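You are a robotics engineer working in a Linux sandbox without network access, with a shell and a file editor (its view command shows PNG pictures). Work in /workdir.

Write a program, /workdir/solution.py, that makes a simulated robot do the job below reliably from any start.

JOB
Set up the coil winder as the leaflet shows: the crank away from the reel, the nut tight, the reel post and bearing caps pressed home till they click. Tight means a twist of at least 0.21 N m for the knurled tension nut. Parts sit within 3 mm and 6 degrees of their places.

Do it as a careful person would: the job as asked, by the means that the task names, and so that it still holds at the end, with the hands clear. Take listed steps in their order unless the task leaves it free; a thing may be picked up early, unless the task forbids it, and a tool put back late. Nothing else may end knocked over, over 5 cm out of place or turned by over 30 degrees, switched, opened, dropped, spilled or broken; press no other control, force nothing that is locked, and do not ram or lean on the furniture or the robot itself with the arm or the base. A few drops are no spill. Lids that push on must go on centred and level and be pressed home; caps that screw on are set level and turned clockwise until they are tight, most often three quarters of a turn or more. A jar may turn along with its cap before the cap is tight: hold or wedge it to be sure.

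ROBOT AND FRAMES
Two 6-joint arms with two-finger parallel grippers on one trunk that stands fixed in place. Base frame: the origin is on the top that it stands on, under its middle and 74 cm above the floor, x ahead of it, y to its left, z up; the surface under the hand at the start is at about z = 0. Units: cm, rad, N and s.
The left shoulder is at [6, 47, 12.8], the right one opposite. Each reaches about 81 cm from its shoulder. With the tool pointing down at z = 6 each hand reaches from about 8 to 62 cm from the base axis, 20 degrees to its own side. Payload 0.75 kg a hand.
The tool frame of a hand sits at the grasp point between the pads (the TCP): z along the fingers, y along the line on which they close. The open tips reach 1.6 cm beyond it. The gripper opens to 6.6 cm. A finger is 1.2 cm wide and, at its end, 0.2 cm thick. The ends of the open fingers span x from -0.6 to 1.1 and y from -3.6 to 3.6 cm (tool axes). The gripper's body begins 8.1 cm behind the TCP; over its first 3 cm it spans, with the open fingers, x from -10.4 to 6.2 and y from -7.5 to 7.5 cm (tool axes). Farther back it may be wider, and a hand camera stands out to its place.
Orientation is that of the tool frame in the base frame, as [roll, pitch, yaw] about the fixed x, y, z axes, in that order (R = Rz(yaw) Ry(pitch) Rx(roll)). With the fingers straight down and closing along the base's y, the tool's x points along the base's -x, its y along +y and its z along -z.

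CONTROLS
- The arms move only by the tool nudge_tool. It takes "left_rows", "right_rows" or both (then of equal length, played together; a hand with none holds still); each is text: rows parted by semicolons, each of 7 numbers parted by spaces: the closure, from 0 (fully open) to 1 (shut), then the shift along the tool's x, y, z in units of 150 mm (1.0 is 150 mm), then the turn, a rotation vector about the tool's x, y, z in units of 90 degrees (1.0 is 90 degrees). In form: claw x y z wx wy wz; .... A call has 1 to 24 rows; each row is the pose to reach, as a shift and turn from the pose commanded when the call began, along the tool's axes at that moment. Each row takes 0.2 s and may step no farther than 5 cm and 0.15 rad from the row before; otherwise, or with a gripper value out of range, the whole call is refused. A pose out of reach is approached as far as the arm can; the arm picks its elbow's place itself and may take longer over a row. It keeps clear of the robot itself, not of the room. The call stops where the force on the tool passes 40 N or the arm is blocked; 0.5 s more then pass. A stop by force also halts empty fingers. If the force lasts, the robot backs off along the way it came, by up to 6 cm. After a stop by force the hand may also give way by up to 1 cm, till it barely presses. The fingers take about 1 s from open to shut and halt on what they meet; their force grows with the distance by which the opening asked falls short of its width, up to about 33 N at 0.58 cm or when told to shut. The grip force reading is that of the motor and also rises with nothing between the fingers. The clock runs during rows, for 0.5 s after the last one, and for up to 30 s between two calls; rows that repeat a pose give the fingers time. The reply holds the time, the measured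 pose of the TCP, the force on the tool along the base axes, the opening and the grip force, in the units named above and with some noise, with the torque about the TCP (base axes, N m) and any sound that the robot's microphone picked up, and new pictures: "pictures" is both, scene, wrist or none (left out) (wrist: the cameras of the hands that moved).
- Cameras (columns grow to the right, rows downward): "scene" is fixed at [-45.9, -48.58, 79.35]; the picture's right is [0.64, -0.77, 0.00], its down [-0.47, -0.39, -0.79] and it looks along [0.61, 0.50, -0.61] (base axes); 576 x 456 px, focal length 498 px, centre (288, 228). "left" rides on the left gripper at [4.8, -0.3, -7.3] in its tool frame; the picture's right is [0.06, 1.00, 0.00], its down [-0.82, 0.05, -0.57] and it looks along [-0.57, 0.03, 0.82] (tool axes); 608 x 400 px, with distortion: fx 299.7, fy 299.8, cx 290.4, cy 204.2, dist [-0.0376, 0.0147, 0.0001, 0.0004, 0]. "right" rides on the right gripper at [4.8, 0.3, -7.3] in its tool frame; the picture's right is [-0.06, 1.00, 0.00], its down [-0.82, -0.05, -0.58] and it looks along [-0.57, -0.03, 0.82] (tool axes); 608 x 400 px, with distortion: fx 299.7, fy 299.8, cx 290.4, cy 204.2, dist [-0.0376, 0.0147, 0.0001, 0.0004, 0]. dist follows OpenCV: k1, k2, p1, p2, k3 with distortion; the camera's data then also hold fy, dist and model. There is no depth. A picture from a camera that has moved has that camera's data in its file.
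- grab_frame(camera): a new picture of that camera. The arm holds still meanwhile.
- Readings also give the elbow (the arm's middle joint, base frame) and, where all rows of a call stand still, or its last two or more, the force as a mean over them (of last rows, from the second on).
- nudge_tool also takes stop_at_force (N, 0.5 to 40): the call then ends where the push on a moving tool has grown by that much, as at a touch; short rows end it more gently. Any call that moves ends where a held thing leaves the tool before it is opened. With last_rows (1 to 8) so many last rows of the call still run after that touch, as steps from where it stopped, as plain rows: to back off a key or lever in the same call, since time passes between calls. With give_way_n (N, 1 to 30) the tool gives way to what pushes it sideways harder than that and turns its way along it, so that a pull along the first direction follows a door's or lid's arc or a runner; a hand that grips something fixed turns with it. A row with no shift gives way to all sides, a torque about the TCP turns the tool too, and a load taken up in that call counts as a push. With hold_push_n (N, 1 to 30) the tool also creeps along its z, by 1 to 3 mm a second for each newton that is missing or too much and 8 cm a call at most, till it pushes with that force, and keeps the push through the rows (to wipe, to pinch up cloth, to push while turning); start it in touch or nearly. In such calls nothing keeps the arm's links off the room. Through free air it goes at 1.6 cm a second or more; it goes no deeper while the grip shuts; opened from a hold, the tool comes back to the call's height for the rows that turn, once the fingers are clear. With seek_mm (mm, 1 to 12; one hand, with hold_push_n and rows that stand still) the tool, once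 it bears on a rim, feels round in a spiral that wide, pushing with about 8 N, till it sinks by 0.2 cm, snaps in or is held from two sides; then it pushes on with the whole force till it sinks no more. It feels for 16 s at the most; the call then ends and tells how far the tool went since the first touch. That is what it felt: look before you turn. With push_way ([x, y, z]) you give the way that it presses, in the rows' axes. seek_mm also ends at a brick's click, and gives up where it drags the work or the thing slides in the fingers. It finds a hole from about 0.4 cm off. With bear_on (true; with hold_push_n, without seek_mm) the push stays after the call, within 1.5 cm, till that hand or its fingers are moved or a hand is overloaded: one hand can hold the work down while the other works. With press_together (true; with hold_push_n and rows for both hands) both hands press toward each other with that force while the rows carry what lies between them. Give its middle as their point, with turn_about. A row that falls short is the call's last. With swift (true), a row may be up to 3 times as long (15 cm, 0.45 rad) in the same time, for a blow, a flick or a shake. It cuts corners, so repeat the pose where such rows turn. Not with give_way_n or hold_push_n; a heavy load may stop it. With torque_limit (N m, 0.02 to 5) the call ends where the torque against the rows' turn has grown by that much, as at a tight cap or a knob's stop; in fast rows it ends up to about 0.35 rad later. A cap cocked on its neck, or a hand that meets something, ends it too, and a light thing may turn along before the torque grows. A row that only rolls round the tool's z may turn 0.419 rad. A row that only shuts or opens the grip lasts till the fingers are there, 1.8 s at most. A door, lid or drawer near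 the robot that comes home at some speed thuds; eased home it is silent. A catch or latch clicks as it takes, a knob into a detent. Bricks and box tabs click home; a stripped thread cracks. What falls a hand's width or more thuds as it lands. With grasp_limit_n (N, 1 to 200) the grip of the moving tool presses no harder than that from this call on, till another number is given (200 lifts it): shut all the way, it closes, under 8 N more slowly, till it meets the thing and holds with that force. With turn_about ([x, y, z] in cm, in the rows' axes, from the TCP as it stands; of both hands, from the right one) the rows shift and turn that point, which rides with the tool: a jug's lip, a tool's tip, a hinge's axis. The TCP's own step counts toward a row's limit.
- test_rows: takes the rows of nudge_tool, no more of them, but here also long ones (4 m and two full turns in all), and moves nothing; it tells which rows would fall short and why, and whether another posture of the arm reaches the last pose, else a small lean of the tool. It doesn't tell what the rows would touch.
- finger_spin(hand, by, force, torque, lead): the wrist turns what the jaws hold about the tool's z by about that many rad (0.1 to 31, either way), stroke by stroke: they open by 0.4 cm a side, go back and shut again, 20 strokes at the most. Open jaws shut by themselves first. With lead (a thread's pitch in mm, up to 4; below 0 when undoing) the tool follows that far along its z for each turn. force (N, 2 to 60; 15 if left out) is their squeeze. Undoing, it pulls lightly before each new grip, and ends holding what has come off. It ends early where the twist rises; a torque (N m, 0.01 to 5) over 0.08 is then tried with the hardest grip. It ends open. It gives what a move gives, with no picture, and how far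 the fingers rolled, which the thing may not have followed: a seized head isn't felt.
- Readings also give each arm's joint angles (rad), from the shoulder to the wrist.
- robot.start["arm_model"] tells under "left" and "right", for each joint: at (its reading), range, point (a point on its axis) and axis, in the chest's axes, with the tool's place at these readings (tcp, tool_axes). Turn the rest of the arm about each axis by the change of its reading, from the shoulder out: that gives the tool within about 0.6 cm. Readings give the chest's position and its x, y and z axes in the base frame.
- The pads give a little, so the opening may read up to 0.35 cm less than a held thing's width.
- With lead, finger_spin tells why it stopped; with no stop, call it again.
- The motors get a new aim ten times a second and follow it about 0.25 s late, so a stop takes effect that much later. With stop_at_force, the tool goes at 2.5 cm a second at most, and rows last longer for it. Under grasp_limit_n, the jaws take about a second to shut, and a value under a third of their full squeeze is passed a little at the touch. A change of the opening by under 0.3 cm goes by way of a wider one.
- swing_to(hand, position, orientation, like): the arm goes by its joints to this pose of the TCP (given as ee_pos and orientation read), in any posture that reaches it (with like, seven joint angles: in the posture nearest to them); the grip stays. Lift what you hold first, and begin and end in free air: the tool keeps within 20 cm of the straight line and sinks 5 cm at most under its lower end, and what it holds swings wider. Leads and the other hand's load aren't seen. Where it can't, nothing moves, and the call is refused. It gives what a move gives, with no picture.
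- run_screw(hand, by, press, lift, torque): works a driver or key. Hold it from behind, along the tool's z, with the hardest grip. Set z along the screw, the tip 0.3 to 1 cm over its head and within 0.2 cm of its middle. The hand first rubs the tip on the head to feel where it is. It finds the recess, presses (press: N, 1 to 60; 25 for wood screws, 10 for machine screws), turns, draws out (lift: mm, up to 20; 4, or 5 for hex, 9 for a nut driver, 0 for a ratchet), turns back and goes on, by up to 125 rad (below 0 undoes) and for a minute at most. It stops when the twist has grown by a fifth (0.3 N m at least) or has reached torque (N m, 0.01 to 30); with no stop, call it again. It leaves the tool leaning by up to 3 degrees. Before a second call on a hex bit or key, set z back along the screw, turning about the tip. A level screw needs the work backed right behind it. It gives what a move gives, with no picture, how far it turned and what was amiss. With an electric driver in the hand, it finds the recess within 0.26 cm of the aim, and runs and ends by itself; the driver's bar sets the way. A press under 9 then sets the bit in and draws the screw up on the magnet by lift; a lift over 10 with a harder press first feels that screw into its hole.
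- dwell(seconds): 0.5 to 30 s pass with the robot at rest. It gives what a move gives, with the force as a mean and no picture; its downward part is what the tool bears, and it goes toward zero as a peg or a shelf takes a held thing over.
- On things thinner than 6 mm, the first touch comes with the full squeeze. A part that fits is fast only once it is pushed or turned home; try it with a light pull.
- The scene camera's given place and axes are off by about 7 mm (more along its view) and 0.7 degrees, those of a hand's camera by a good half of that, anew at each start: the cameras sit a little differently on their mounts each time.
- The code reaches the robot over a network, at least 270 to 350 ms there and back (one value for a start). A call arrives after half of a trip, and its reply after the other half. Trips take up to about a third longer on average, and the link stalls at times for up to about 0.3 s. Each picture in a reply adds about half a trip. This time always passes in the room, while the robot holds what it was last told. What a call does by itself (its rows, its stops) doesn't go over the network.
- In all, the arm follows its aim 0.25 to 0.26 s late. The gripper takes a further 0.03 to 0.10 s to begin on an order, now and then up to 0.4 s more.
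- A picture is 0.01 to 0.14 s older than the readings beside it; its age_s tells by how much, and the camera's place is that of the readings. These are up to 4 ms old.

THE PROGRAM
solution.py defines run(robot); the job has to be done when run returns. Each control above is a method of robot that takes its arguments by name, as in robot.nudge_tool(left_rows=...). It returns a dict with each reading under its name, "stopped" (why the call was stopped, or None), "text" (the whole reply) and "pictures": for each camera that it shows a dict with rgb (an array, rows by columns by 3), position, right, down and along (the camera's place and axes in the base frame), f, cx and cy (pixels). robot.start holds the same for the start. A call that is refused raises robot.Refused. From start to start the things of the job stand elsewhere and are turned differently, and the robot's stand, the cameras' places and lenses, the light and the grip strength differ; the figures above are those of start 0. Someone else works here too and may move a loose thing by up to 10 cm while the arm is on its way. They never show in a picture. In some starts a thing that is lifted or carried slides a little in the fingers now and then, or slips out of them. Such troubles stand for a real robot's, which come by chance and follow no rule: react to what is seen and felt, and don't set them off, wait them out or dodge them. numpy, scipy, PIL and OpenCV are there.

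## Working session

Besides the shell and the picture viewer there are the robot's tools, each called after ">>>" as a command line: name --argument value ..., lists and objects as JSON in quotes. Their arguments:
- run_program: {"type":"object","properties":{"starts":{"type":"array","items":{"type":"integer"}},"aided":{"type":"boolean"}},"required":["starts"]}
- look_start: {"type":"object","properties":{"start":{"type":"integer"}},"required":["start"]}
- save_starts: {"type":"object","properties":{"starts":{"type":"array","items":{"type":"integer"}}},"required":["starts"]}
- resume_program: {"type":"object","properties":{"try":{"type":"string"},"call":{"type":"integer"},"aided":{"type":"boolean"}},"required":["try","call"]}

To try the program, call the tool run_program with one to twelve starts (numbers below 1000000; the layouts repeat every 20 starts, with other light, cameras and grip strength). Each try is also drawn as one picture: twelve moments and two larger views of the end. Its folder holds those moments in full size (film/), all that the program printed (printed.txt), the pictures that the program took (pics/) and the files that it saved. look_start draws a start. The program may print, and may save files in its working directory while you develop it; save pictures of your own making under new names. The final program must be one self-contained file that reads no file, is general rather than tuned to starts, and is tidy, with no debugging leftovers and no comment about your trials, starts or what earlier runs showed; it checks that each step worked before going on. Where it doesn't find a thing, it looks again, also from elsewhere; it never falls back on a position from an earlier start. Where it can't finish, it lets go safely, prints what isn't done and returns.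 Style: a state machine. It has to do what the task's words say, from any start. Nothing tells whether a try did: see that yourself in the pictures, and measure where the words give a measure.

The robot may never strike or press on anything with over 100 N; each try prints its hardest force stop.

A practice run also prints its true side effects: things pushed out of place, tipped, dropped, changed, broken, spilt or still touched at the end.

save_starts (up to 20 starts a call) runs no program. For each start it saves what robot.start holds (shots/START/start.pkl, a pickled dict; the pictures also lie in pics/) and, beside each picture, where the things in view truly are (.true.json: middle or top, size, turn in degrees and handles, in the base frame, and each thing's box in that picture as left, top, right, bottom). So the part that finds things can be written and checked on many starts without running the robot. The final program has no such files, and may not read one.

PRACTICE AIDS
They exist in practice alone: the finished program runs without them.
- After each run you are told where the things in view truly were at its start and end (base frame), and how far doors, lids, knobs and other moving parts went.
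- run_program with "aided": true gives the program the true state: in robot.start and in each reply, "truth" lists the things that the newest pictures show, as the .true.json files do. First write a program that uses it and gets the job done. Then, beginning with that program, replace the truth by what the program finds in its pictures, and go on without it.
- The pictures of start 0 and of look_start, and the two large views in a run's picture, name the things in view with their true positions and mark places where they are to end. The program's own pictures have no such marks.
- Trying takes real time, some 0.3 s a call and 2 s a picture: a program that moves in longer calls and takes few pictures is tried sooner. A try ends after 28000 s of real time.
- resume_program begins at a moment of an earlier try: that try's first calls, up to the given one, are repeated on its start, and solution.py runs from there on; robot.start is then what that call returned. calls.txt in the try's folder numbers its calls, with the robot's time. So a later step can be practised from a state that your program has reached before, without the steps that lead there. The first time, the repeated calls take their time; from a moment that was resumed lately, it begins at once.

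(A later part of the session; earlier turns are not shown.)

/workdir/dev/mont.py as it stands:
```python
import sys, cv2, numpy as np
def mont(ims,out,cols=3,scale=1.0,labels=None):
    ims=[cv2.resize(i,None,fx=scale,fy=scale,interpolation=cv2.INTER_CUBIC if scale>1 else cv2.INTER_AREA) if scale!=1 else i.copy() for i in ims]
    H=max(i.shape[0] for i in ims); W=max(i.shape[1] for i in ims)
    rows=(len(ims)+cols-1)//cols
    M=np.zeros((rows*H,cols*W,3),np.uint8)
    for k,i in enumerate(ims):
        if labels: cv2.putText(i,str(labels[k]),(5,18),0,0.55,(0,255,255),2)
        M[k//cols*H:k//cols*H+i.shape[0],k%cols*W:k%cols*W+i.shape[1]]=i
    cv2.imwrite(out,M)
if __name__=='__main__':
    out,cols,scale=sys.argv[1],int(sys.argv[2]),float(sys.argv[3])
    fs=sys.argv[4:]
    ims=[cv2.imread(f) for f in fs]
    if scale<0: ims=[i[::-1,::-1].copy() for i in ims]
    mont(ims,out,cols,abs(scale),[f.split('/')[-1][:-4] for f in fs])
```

View /workdir/start0/pics/000_scene.png

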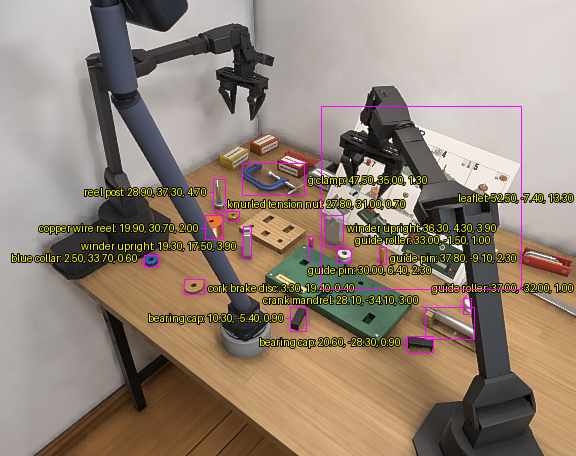

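```bash
cd /workdir && grep -v "down\|^[0-9]* [0-9]*s   [0-9]" runs/013_start8/notes.txt | cut -c1-230 | head -120; ls runs/013_start8/dbg | head -60; du -sh runs; df -h /workdir | tail -1
```

```text
22 71s == guide pin left -0.75 1.20 2.80 lean 0.00 t 0.48
23 74s look 0.93 68 [ 0.25 -0.12 -0.37 -0.   -0.    0.  ]
29 83s closed 1.07 32.70 [ 0.21  0.06  0.4  -0.    0.06 -0.  ]
31 88s held 1.00 25 [-0.18  0.6  -0.46  0.31  1.47 -0.01] plate 1.00 47 [-0.03  0.23  0.05 -0.14 -0.09 -0.09] [31.52  1.36  6.49] ([31.3, 1.7, 6.8], -70.0, 1)
36 94s   enter [-0.84  1.35 12.82 -0.12 -0.13 -0.1 ] [3.9, -7.1, 5.4] 1.07 []
37 95s   enter [-0.7   1.24 14.22 -0.03 -0.07 -0.12] [-6.8, 15.2, -1.2] 1.07 []
38 96s   enter [-0.2   0.24 14.33 -0.03 -0.07 -0.13] [-8.3, 14.8, -0.5] 1.07 []
39 97s   enter [ 0.19 -0.65 14.83 -0.03 -0.06 -0.03] [-9.1, 15.1, -1.4] 1.07 []
40 98s   enter [ 0.64 -1.43 13.23 -0.27 -0.22 -0.11] [2.2, -5.9, 3.9] 1.07 []
41 100s   enter [-0.52 -1.08 12.55 -0.18 -0.03 -0.01] [-0.9, 1.6, 1.2] 1.07 []
42 101s   enter [-0.77 -0.72 12.45 -0.09  0.03 -0.13] [-1.1, 0.8, -0.3] 1.07 []
45 104s   -0.40 [ 0.88 -0.9   1.25 -0.24  0.04 -0.05] [0.0, -1.6, 4.3] 1.07 []
46 105s   -0.90 [ 0.94 -1.26 -3.26 -0.29  0.   -0.13] [1.6, -3.7, 7.8] 1.07 []
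47 106s   relax [ 0.52 -0.81 -3.2   0.01 -0.14 -0.14] [1.4, -1.0, -4.8] 1.07 []
48 108s   open [ 0.42 -0.61 -3.    0.01 -0.14 -0.14] [5.3, -9.4, -1.4] 2.17 []
49 110s placed 0.85 [ 0.08 -0.19 -2.52  0.05  0.28  0.02] [31.55  1.41  3.1 ] ([31.4, 1.6, 3.1], -71.0, 0)
49 110s == guide pin left 0.19 1.20 2.80 lean 10.00 t 1.05
50 114s look 0.94 68 [ 0.26 -0.05 -0.25  0.   -0.    0.  ]
56 122s closed 1.03 32.90 [-0.13 -0.03  0.18  0.    0.11  0.01]
58 129s held 1.00 14 [ 0.03 -0.14  0.3  -0.42 -2.41 -0.09] plate 1.00 103 [ 0.24 -0.11  0.55  0.15 -0.15 -0.08] [31.47 -5.43  6.58] ([31.2, -5.1, 6.1], 37.0, 0)
63 135s   enter [ 0.71 -0.32 15.86 -0.15 -0.22 -0.05] [-1.1, 0.2, 4.2] 1.03 []
64 136s   enter [ 0.07 -0.   13.76 -0.1  -0.03 -0.01] [-0.7, 2.6, 1.6] 1.03 []
65 137s   enter [ 0.01  0.05 13.55 -0.01  0.05 -0.02] [-1.6, 2.6, 2.0] 1.03 []
66 138s   enter [ 0.01  0.05 13.35 -0.01  0.05 -0.02] [-0.7, 1.5, 0.1] 1.03 []
67 140s   enter [ 0.06  0.22 13.23  0.07 -0.04  0.01] [-0.7, 1.6, 0.6] 1.03 []
68 141s   enter [ 0.12  0.07 12.64 -0.    0.05  0.15] [2.7, -4.1, 2.7] 1.03 []
69 142s   enter [ 0.34  0.05 11.64 -0.02 -0.11 -0.03] [6.7, -11.8, 0.7] 1.03 []
72 146s   -0.40 [ 1.64 -1.69  4.06 -0.79 -0.43  0.35] [-1.9, 4.8, 6.0] 1.03 []
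73 146s   -0.90 [ 1.87 -1.9   4.09 -0.92 -0.47  0.18] [-2.0, 5.1, 11.9] 1.03 []
74 148s   relax [ 1.16 -1.36  4.14 -0.54 -0.14  0.02] [-5.2, 9.9, -3.0] 1.04 []
75 150s   open [ 1.91 -1.05  4.4  -0.43 -0.34  0.13] [2.3, -3.4, 0.9] 2.15 []
76 151s placed 0.88 [-0.57  0.53 -2.2  -0.35  0.27 -0.01] [31.53 -5.63  3.16] ([31.4, -5.4, 3.1], 34.0, 0)
76 151s == guide roller left 2.57 3.20 4.80 lean 0.00 t 1.60
78 163s look 0.79 97 [ 0.13 -0.12 -0.12  0.   -0.   -0.  ]
84 171s closed 3.08 32.80 [-0.09  0.11 -0.1   0.   -0.   -0.  ]
86 176s held 0.89 66 [-0.29  0.17 -0.04 -0.19 -1.26 -0.04] plate 0.96 49 [-0.31  0.27 -0.09  0.08 -0.02  0.06] [31.56  1.4   8.06] ([31.4, 1.6, 8.2], -10.0, 0)
91 181s   enter [-0.18  0.78 28.52 -0.    0.   -0.05] [2.0, -2.8, 4.1] 3.08 []
92 182s   enter [-0.19  0.49 27.23  0.05  0.03 -0.05] [-7.7, 15.7, -2.5] 3.08 []
96 187s   -0.40 [ 1.2  -0.68  0.49  0.05 -0.01 -0.29] [2.4, -3.5, 1.7] 3.08 []
97 188s   relax [ 0.97 -0.25  0.89  0.15  0.05 -0.29] [2.9, -6.6, -2.1] 3.08 []
98 190s   open [ 1.1  -0.97  1.2   0.05 -0.01 -0.29] [1.9, -1.7, -3.3] 4.18 []
99 192s placed 0.75 [-0.14 -0.01  0.21 -0.68 -0.43  0.09] [31.52  1.41  3.39] ([31.4, 1.6, 3.4], -11.0, 0)
99 192s == guide roller right 1.49 3.20 4.80 lean 0.00 t 0.81
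101 200s look 0.83 95 [-0.18 -0.19 -0.07 -0.   -0.   -0.  ]
107 208s closed 3.00 32.80 [ 0.2  -0.01  0.2   0.   -0.    0.  ]
109 215s held 0.81 64 [-0.44  0.69  0.44 -0.18 -1.   -0.01] plate 1.00 24 [-0.43 -0.76  1.06 -0.03 -0.04 -0.02] [31.49 -5.52  8.47] ([31.4, -5.4, 8.6], 20.0, 0)
114 221s   enter [ 0.43 -0.39 26.9   0.07 -0.27 -0.1 ] [1.7, 0.3, 3.8] 3.00 []
118 226s   -0.40 [ 0.29  0.11 -2.23  0.19 -0.17 -0.12] [-1.9, -1.7, 6.8] 3.00 []
119 227s   relax [ 0.39  0.1  -2.13  0.19 -0.17 -0.12] [-6.0, -10.5, 0.4] 3.00 []
120 230s   open [ 0.53  0.07 -2.14  0.11 -0.32 -0.12] [1.6, 2.4, 0.4] 4.19 []
121 232s placed 0.82 [ 0.13  0.34 -1.26  0.49 -0.22  0.02] [31.47 -5.69  3.51] ([31.4, -5.4, 3.4], 20.0, 0)
121 232s == reel post left -1.20 1.20 2.80 lean 0.00 t 1.73
123 240s look 0.86 164 [ 0.22 -0.21  0.01  0.   -0.   -0.01]
129 249s closed 1.10 33.30 [-0.01  0.12  0.03 -0.23  0.01  0.  ]
131 253s held 0.79 104 [ 0.02  0.44  0.05 -0.64  0.01  0.05] plate 1.00 69 [-0.19  0.23  0.13  0.09 -0.01  0.05] [28.74  8.47  8.87] ([28.5, 8.7, 8.9], -179.0, 0)
136 259s   enter [ 0.49 -0.63  9.2  -0.04 -0.02  0.06] [0.4, -1.1, 3.9] 1.10 []
138 262s   -0.40 [ 0.68 -0.37 -1.93  0.05 -0.06  0.19] [4.8, -6.8, 7.2] 1.10 []
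139 263s   -0.90 [ 0.73 -0.78 -1.92 -0.44 -0.23  0.34] [1.9, -2.1, 16.6] 1.10 []
140 264s   -1.40 [ 1.06 -1.17 -2.33 -0.61 -0.4   0.24] [-2.5, 4.0, 21.9] 1.11 []
141 265s   -2 [ 2.12 -2.74 -5.24 -0.99 -0.65  0.29] [-2.5, 4.3, 22.8] 1.14 []
142 266s   -2.70 [  3.24  -4.76 -10.03  -1.42  -0.93   0.34] [-0.8, 2.6, 23.8] 1.14 []
143 268s   relax [  2.68  -4.14 -10.74  -0.65  -0.45   0.17] [-2.9, 4.4, -3.1] 1.13 []
144 269s   open [  0.61  -0.83 -10.83   0.05   0.05   0.14] [-2.9, 4.6, 0.2] 2.20 []
145 271s placed 0.80 [ 0.57 -0.51 -3.59 -0.29 -0.06 -0.04] [28.97  8.41  5.71] ([28.8, 8.6, 5.6], -180.0, 0)
145 271s == cork brake disc left 1.91 4.40 6.00 lean 0.00 t 0.73
146 276s look 0.96 93 [ 0.24 -0.23 -0.13  0.   -0.   -0.  ]
152 285s closed 4.08 32.80 [ 0.01  0.    0.01 -0.06 -0.05 -0.12]
154 290s held 0.88 104 [ 0.09  0.43 -0.27 -0.55 -1.32 -0.3 ] plate 1.00 85 [-0.16 -0.08  0.32 -0.01  0.06 -0.05] [29.03  8.61 12.74] ([28.8, 8.8, 12.9], 120.0, 0)
159 296s   enter [ 0.06  0.02 70.69 -0.14 -0.14 -0.  ] [1.8, -2.1, 5.1] 4.08 []
165 304s   -0.40 [-0.15  0.09 -1.24 -0.2  -0.24  0.44] [-5.8, 9.0, 7.8] 4.08 []
166 305s   relax [ 0.22  0.05 -1.11 -0.28 -0.03  0.15] [-6.5, 12.3, 5.4] 4.08 []
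167 307s   open [-0.38  0.28 -3.79 -0.08  0.29  0.16] [-5.8, 7.3, 1.1] 5.37 []
168 309s placed 0.88 [ 0.41 -0.47 -1.87 -1.8  -1.21  0.01] [28.97  8.39  3.23] ([28.8, 8.6, 3.2], 120.0, 0)
168 309s == copper wire reel left -1.13 5.60 6.60 lean 0.00 t 0.67
169 314s look 0.82 176 [ 0.27 -0.02 -0.02  0.    0.   -0.  ]
175 322s closed 5.48 32.80 [ 0.1  0.   0.1 -0.   0.  -0. ]
177 327s held 0.81 162 [-0.07  0.36 -0.01  0.12 -0.12  0.51] plate 1.00 84 [-0.27  0.48  0.15  0.06  0.04 -0.02] [28.99  8.6  14.1 ] ([28.8, 8.8, 14.1], -160.0, 0)
182 333s   enter [-0.31 -0.22 61.55  0.11  0.17 -0.08] [1.1, -1.2, 0.5] 5.48 []
188 342s   -0.40 [ 0.23 -0.46 -0.05 -0.24 -0.06 -0.12] [0.3, -2.2, 14.1] 5.48 []
189 343s   relax [ 0.11 -0.52  0.05 -0.19 -0.03 -0.12] [-3.8, 7.5, 1.9] 5.48 []
190 344s   open [ 0.21 -0.62  0.05 -0.19 -0.03 -0.12] [-3.1, 5.9, 1.5] 6.60 []
191 347s placed 0.89 [ 0.25 -0.17 -0.03  0.46 -0.12  0.07] [28.96  8.44  5.61] ([28.8, 8.6, 5.6], -160.0, 0)
191 347s == blue collar left 2.10 3.20 4.80 lean 0.00 t 0.64
192 352s look 0.83 82 [ 0.18 -0.08 -0.08  0.   -0.   -0.  ]
198 361s closed 3.01 32.60 [ 0.13  0.05  0.1  -0.   -0.   -0.  ]
200 366s held 0.98 58 [-0.78  1.11  1.25 -0.17 -1.43  0.04] plate 1.00 83 [-0.41  0.03  0.46  0.18  0.03  0.1 ] [29.06  8.34 12.76] ([28.9, 8.6, 12.9], 159.0, 0)
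205 371s   enter [ 1.48 -0.91 21.87  0.18  0.1   0.02] [0.9, -2.3, 4.9] 3.01 []
209 376s   -0.40 [ 0.9  -0.33 -1.97 -0.02 -0.02  0.1 ] [0.8, -0.4, 10.4] 3.01 []
210 377s   relax [ 0.79 -0.34 -2.07 -0.01 -0.01  0.21] [3.1, -4.6, 1.9] 3.01 []
211 379s   open [ 0.69 -0.25 -2.06 -0.05  0.03  0.1 ] [3.0, -3.9, 0.9] 4.18 []
212 381s placed 0.86 [ 0.32  0.13 -0.67 -0.78 -0.54  0.05] [28.95  8.4   8.25] ([28.8, 8.6, 8.2], 159.0, 0)
212 381s == winder upright left -1.13 1.60 3.20 lean 0.00 t 0.27
213 384s look 0.99 144 [ 0.24 -0.21 -0.17  0.   -0.   -0.01]
219 392s closed 1.53 33.20 [-0.   0.   0.2 -0.  -0.  -0. ]
221 398s held 0.99 101 [ 0.47 -0.26 -1.37  0.56 -0.31 -0.25] plate 0.99 109 [-0.04 -0.13  0.24 -0.02  0.1  -0.02] [23.7  -0.99  8.51] ([23.5, -0.8, 8.5], 90.0, 1)
226 404s   enter [ 0.77  0.49  7.75  0.25 -0.08  0.02] [0.9, -1.3, 2.5] 1.53 []
228 407s   -0.40 [ 0.44 -0.15 -1.81  0.03  0.07  0.09] [2.0, -4.8, 4.5] 1.53 []
229 408s   -0.90 [ 0.42 -0.58 -2.01 -0.48 -0.17  0.11] [1.8, -4.1, 16.7] 1.53 []
230 409s   relax [ 0.23 -0.28 -1.83 -0.2  -0.1   0.1 ] [-6.3, 14.6, -2.3] 1.53 []
231 410s   open [-0.45  0.78 -1.92  0.26  0.14  0.2 ] [-6.1, 14.8, -0.8] 2.63 []
232 412s placed 0.95 [ 0.29  0.01 -1.93 -0.08 -0.23 -0.19] [23.74 -1.19  4.92] ([23.6, -1.0, 4.7], 90.0, 0)
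232 412s == winder upright left 0.45 4.00 5.60 lean 30.00 t 0.38
233 418s look 0.75 148 [ 0.23 -0.32 -0.05  0.   -0.   -0.  ]
239 427s closed 3.93 32.60 [ 0.09 -0.1   0.18  0.06 -0.   -0.1 ]
241 434s held 0.92 158 [-0.7  -0.17  0.27 -0.02 -0.84  0.06] plate 1.00 28 [ 0.38  0.63  0.26  0.   -0.08 -0.1 ] [ 23.56 -12.48   8.12] ([23.4, -12.3, 8.1], -90.0, 0)
246 440s   enter [ 1.83 -3.71 13.05 -0.91 -0.09 -0.11] [2.9, -5.2, 7.3] 3.93 []
247 441s   enter [-0.21 -1.24 11.07 -0.5  -0.08  0.12] [5.3, -16.7, -1.1] 3.93 []
248 442s   enter [-0.3  -0.94 10.66 -0.5  -0.08  0.12] [7.1, -21.9, 0.1] 3.93 []
249 443s   enter [-0.2   0.24  8.83 -0.32 -0.08  0.13] [7.2, -22.8, -0.7] 3.93 []
251 446s   -0.40 [-0.38  0.73  0.14 -0.61 -0.1   0.1 ] [-3.2, 9.3, 1.1] 3.93 []
252 447s   -0.90 [-0.31 -0.22 -2.02 -0.89 -0.01  0.25] [2.1, -5.4, 8.9] 3.93 []
253 448s   relax [-0.51  1.06 -1.1  -0.32 -0.2   0.03] [-4.9, 12.7, -3.0] 3.95 []
254 450s   open [ 0.2   0.33 -0.47 -0.61 -0.25  0.08] [3.1, -8.1, 2.0] 5.03 []
255 452s placed 0.81 [-0.13 -1.12 -2.86  0.16 -0.02  0.25] [ 23.71 -12.51   4.93] ([23.6, -12.4, 4.7], -90.0, 0)
255 452s == crank mandrel right -0.80 2.00 3.60 lean 0.00 t 0.14
258 463s look 0.85 88 [-0.02 -0.2  -0.04  0.    0.   -0.  ]
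264 471s closed 1.92 32.90 [-0.2  0.1  0.2 -0.   0.   0. ]
266 476s held 0.85 101 [-0.03  0.15 -0.85  0.77  0.21  0.27] plate 1.00 45 [ 0.33  0.4   0.24 -0.15  0.12  0.04] [23.44 -7.62 11.2 ] ([23.3, -8.4, 11.2], -90.0, 8)
271 482s   enter [ 0.53  0.02  8.07 -0.07 -0.05  0.09] [0.1, 0.2, 1.7] 1.92 []
273 485s   -0.40 [ 0.55  0.88 -2.07  0.21  0.05 -0.06] [0.3, -0.1, 7.6] 1.92 []
0023_guide_pin_look.jpg
0031_guide_pin_held.jpg
0049_guide_pin_placed.jpg
0050_guide_pin_look.jpg
0058_guide_pin_held.jpg
0076_guide_pin_placed.jpg
0078_guide_roller_look.jpg
0086_guide_roller_held.jpg
0099_guide_roller_placed.jpg
0101_guide_roller_look.jpg
0109_guide_roller_held.jpg
0121_guide_roller_placed.jpg
0123_reel_post_look.jpg
0131_reel_post_held.jpg
0145_reel_post_placed.jpg
0146_cork_brake_disc_look.jpg
0154_cork_brake_disc_held.jpg
0168_cork_brake_disc_placed.jpg
0169_copper_wire_reel_look.jpg
0177_copper_wire_reel_held.jpg
0191_copper_wire_reel_placed.jpg
0192_blue_collar_look.jpg
0200_blue_collar_held.jpg
0212_blue_collar_placed.jpg
0213_winder_upright_look.jpg
0221_winder_upright_held.jpg
0232_winder_upright_placed.jpg
0233_winder_upright_look.jpg
0241_winder_upright_held.jpg
0255_winder_upright_placed.jpg
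0258_crank_mandrel_look.jpg
0266_crank_mandrel_held.jpg
0276_crank_mandrel_placed.jpg
0277_bearing_cap_look.jpg
0285_bearing_cap_held.jpg
0299_bearing_cap_placed.jpg
0301_bearing_cap_look.jpg
0310_bearing_cap_held.jpg
0325_knurled_tension_nut_look.jpg
0333_knurled_tension_nut_held.jpg
1.1G	runs
/dev/vda        252G  3.1G   79G   4% /
```

```bash
cd /workdir && python3 dev/mont.py v/m.jpg 3 0.4 $(ls runs/013_start8/dbg/*held.jpg | sed -n '1p;3p;5p;6p;7p;8p;9p;11p;12p;14p') && ls /tmp/A*.pkl
```

```text
/tmp/A.pkl
/tmp/A20.pkl
/tmp/A22.pkl
/tmp/A25.pkl
/tmp/A30.pkl
/tmp/A33.pkl
/tmp/A37.pkl
/tmp/A39.pkl
/tmp/A8.pkl
```

View /workdir/v/m.jpg

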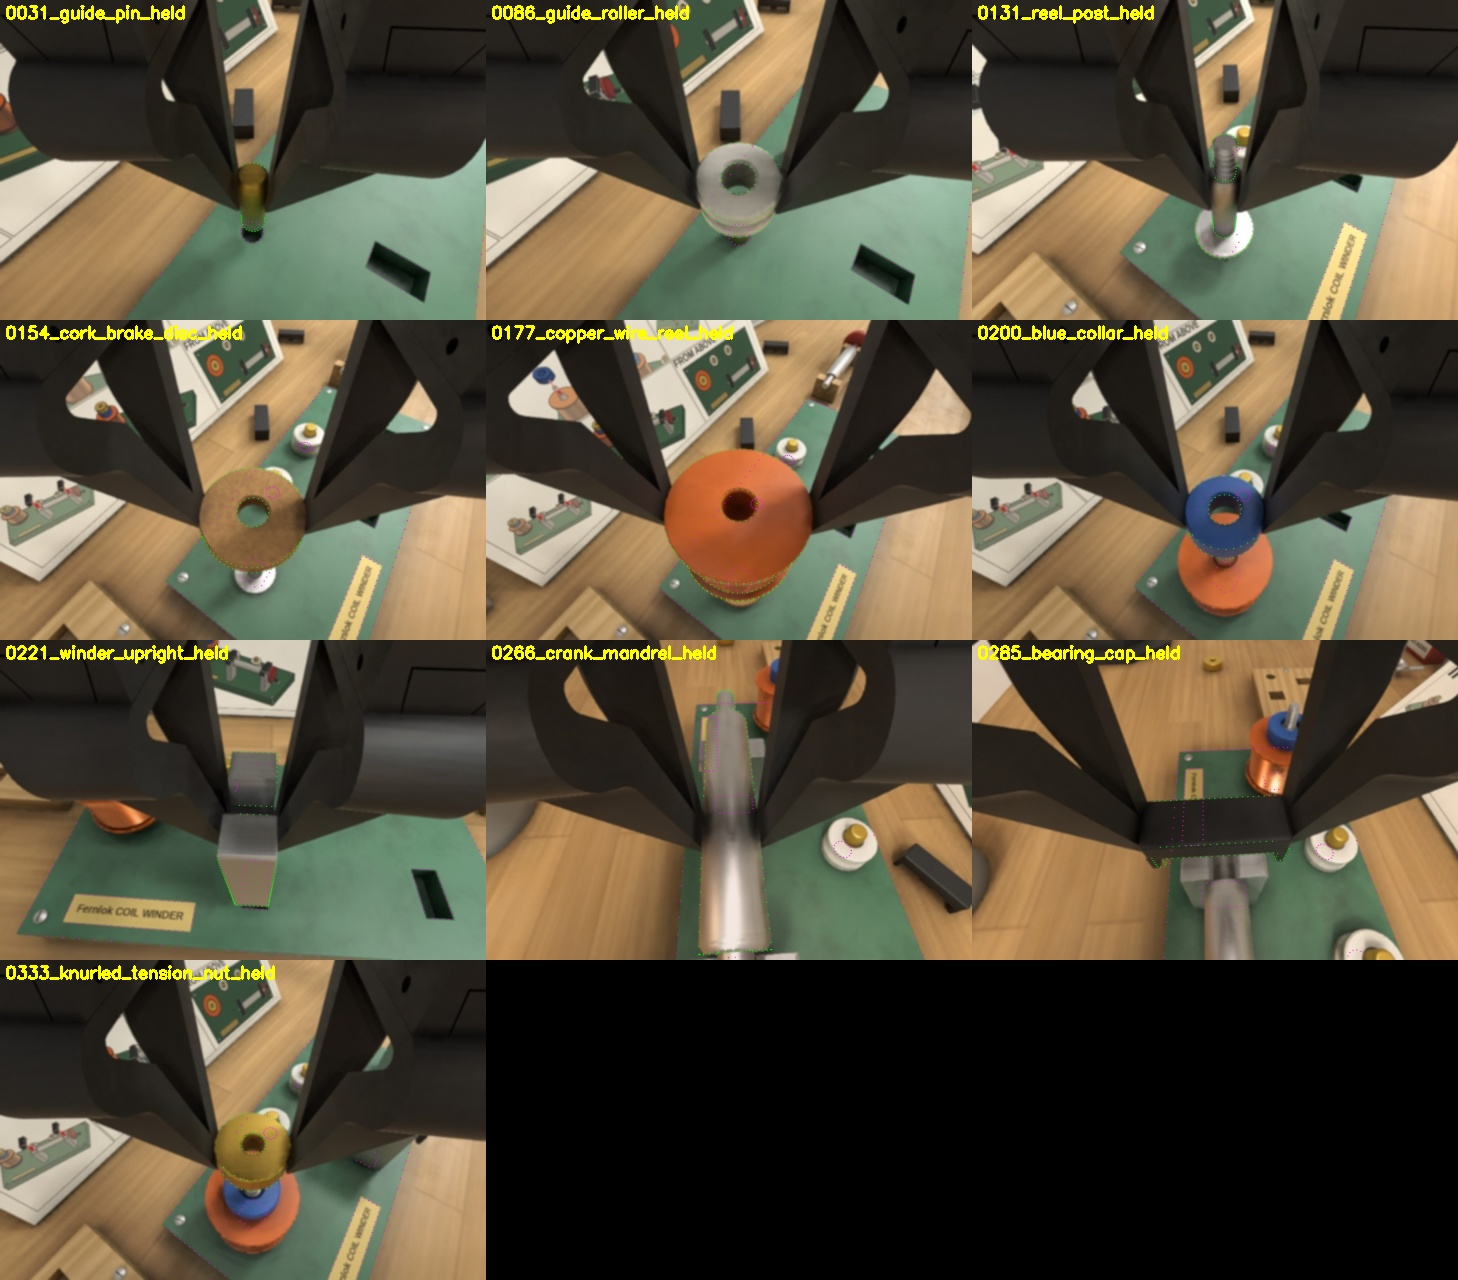

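```bash
cd /workdir && grep -n -i -B2 -A14 "34,-40,90\|34, -40, 90" runs/006_start20/solution.py | cut -c1-260; grep -n "def facing" -A4 runs/006_start20/solution.py | cut -c1-250; cat runs/016_start8/printed.txt | cut -c1-220 | head -40; head -20 runs/013_start8/calls.txt | cut -c1-150
```

```text
89-                t[1]+=sg
90-            travel(x,h,p,sg*rel,pitch,sg*roll,cl,pictures='wrist')
91:        for r,az,rel in[(34,-40,90),(34,-50,60),(40,-50,35),(34,-60,10),(28,-60,-30),(34,-60,-60),(34,-60,-90),(28,-40,-120),(24,-10,-120),(28,-30,20),(22,-30,120),(28,-10,60),(22,20,0)]:
92-            travel(x,h,[6+r*np.cos(np.radians(az)),sg*(47+r*np.sin(np.radians(az))),24],sg*rel,pictures='wrist')
93-        T={(t['name'],*t['centre']) for l in x.log for t in l[2].get('truth',[]) if t['name'].split()[-1] in 'upright mandrel disc reel collar pin roller cap post nut'.split()}
94-        for n,a,b,_ in sorted(T,key=lambda t:t[2]*sg):
95-            if b*sg<0: continue
96-            if np.hypot(a,b)<14: a,b=np.array([a,b])/np.hypot(a,b)*14+[2,0]
97-            if reach(h,[a,b,13],DOWN)<59: travel(x,h,[a,b,13],-sg*rng.uniform(0,100) if a<20 else rng.uniform(-70,70)+sg*50,pictures='wrist')
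98-        travel(x,h,home[h],0)
99-    finally: x.save()
d 601.2 [29.32, 8.54, 10.96] 0.002 [1.6, -3.6, 9.2] 0.01 2.78 [] 
d 602.3 [29.31, 8.54, 10.96] 0.002 [4.0, -8.6, 7.3] -0.03 2.78 [] [[[28.8, 8.6, 10.2], 81.0, 0]]
turn 607.1 [28.95, 8.96, 10.89] -2.78 [6.3, -12.1, 6.6] 0.08 2.77 [] [[[28.8, 8.6, 10.2], -77.0, 0]]
turn 618.2 [31.01, 9.88, 10.25] 1.463 [3.0, -2.5, -1.3] 0.06 2.09 ['stopped in row 6 (left hand): the torque grew by the amount asked; the commanded pose is now the measured one'] [[[28.8, 8.6, 10.2], -67.0, 0]]
regrip 623.0 [31.27, 10.74, 10.05] 1.995 [2.3, 1.5, 1.5] -0.02 0.0 [] [[[28.8, 8.6, 10.2], -118.0, 0]]
t 624.8 [31.37, 10.64, 10.07] 1.972 [3.0, 0.8, 2.1] -0.02 0.0 [] [[[28.8, 8.6, 10.2], -122.0, 0]]
t 626.4 [31.38, 10.61, 10.08] 1.948 [4.4, 0.0, -0.2] -0.01 0.0 [] [[[28.8, 8.6, 10.2], -122.0, 0]]
t 628.2 [31.37, 10.58, 10.07] 1.92 [3.5, 0.6, -1.5] -0.03 0.0 [] [[[28.8, 8.6, 10.2], -122.0, 0]]
t 629.9 [31.35, 10.55, 10.08] 1.887 [-0.6, 6.7, -3.4] 0.01 0.0 [] [[[28.8, 8.6, 10.2], -122.0, 0]]
t 631.6 [31.36, 10.49, 10.12] 1.854 [-0.9, 6.7, -4.0] -0.05 0.0 [] [[[28.8, 8.6, 10.2], -122.0, 0]]
t 633.3 [31.34, 10.48, 10.14] 1.827 [-3.1, 7.8, -3.3] 0.01 0.0 [] [[[28.8, 8.6, 10.2], -122.0, 0]]
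t 635.0 [31.3, 10.47, 10.16] 1.794 [-4.5, 9.1, -3.6] -0.03 0.0 [] [[[28.8, 8.6, 10.2], -122.0, 0]]
t 636.8 [31.3, 10.44, 10.18] 1.768 [-0.7, 4.9, -2.6] -0.04 0.0 [] [[[28.8, 8.6, 10.2], -121.0, 0]]
t 638.5 [31.32, 10.38, 10.2] 1.688 [2.6, 0.0, -0.8] 0.03 0.0 [] [[[28.8, 8.6, 10.2], -121.0, 0]]
t 640.2 [31.35, 10.38, 10.21] 1.613 [2.0, 3.1, -1.3] 0.07 0.0 [] [[[28.8, 8.6, 10.2], -121.0, 0]]
t 641.8 [31.37, 10.4, 10.23] 1.531 [1.0, 1.3, -1.4] 0.02 0.0 [] [[[28.8, 8.6, 10.2], -121.0, 0]]
t 643.4 [31.42, 10.37, 10.24] 1.454 [0.9, 2.0, -1.3] 0.04 0.0 [] [[[28.8, 8.6, 10.2], -121.0, 0]]
t 645.2 [31.47, 10.37, 10.28] 1.37 [-3.8, 10.5, -2.9] 0.05 0.0 [] [[[28.8, 8.6, 10.2], -121.0, 0]]
t 647.0 [31.51, 10.35, 10.31] 1.293 [-4.1, 10.0, -3.7] 0.04 0.0 [] [[[28.8, 8.6, 10.2], -119.0, 0]]
t 648.6 [31.53, 10.35, 10.34] 1.216 [-2.2, 7.4, -1.4] 0.07 0.0 [] [[[28.8, 8.6, 10.2], -116.0, 0]]
t 650.4 [31.58, 10.35, 10.34] 1.136 [-0.8, 5.4, -1.9] 0.08 0.0 [] [[[28.8, 8.6, 10.2], -112.0, 0]]
1 1.3 s swing_to
2 3.1 s swing_to
3 8.8 s nudge_tool
4 10.7 s nudge_tool
5 13.9 s nudge_tool
6 17.0 s nudge_tool
7 19.9 s nudge_tool
8 22.2 s nudge_tool
9 25.1 s nudge_tool
10 28.6 s nudge_tool
11 31.8 s nudge_tool
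12 36.5 s nudge_tool
13 42.4 s nudge_tool
14 44.5 s nudge_tool
15 47.6 s nudge_tool
16 51.0 s nudge_tool
17 53.9 s nudge_tool
18 56.3 s nudge_tool
19 59.3 s nudge_tool
20 62.8 s nudge_tool
```

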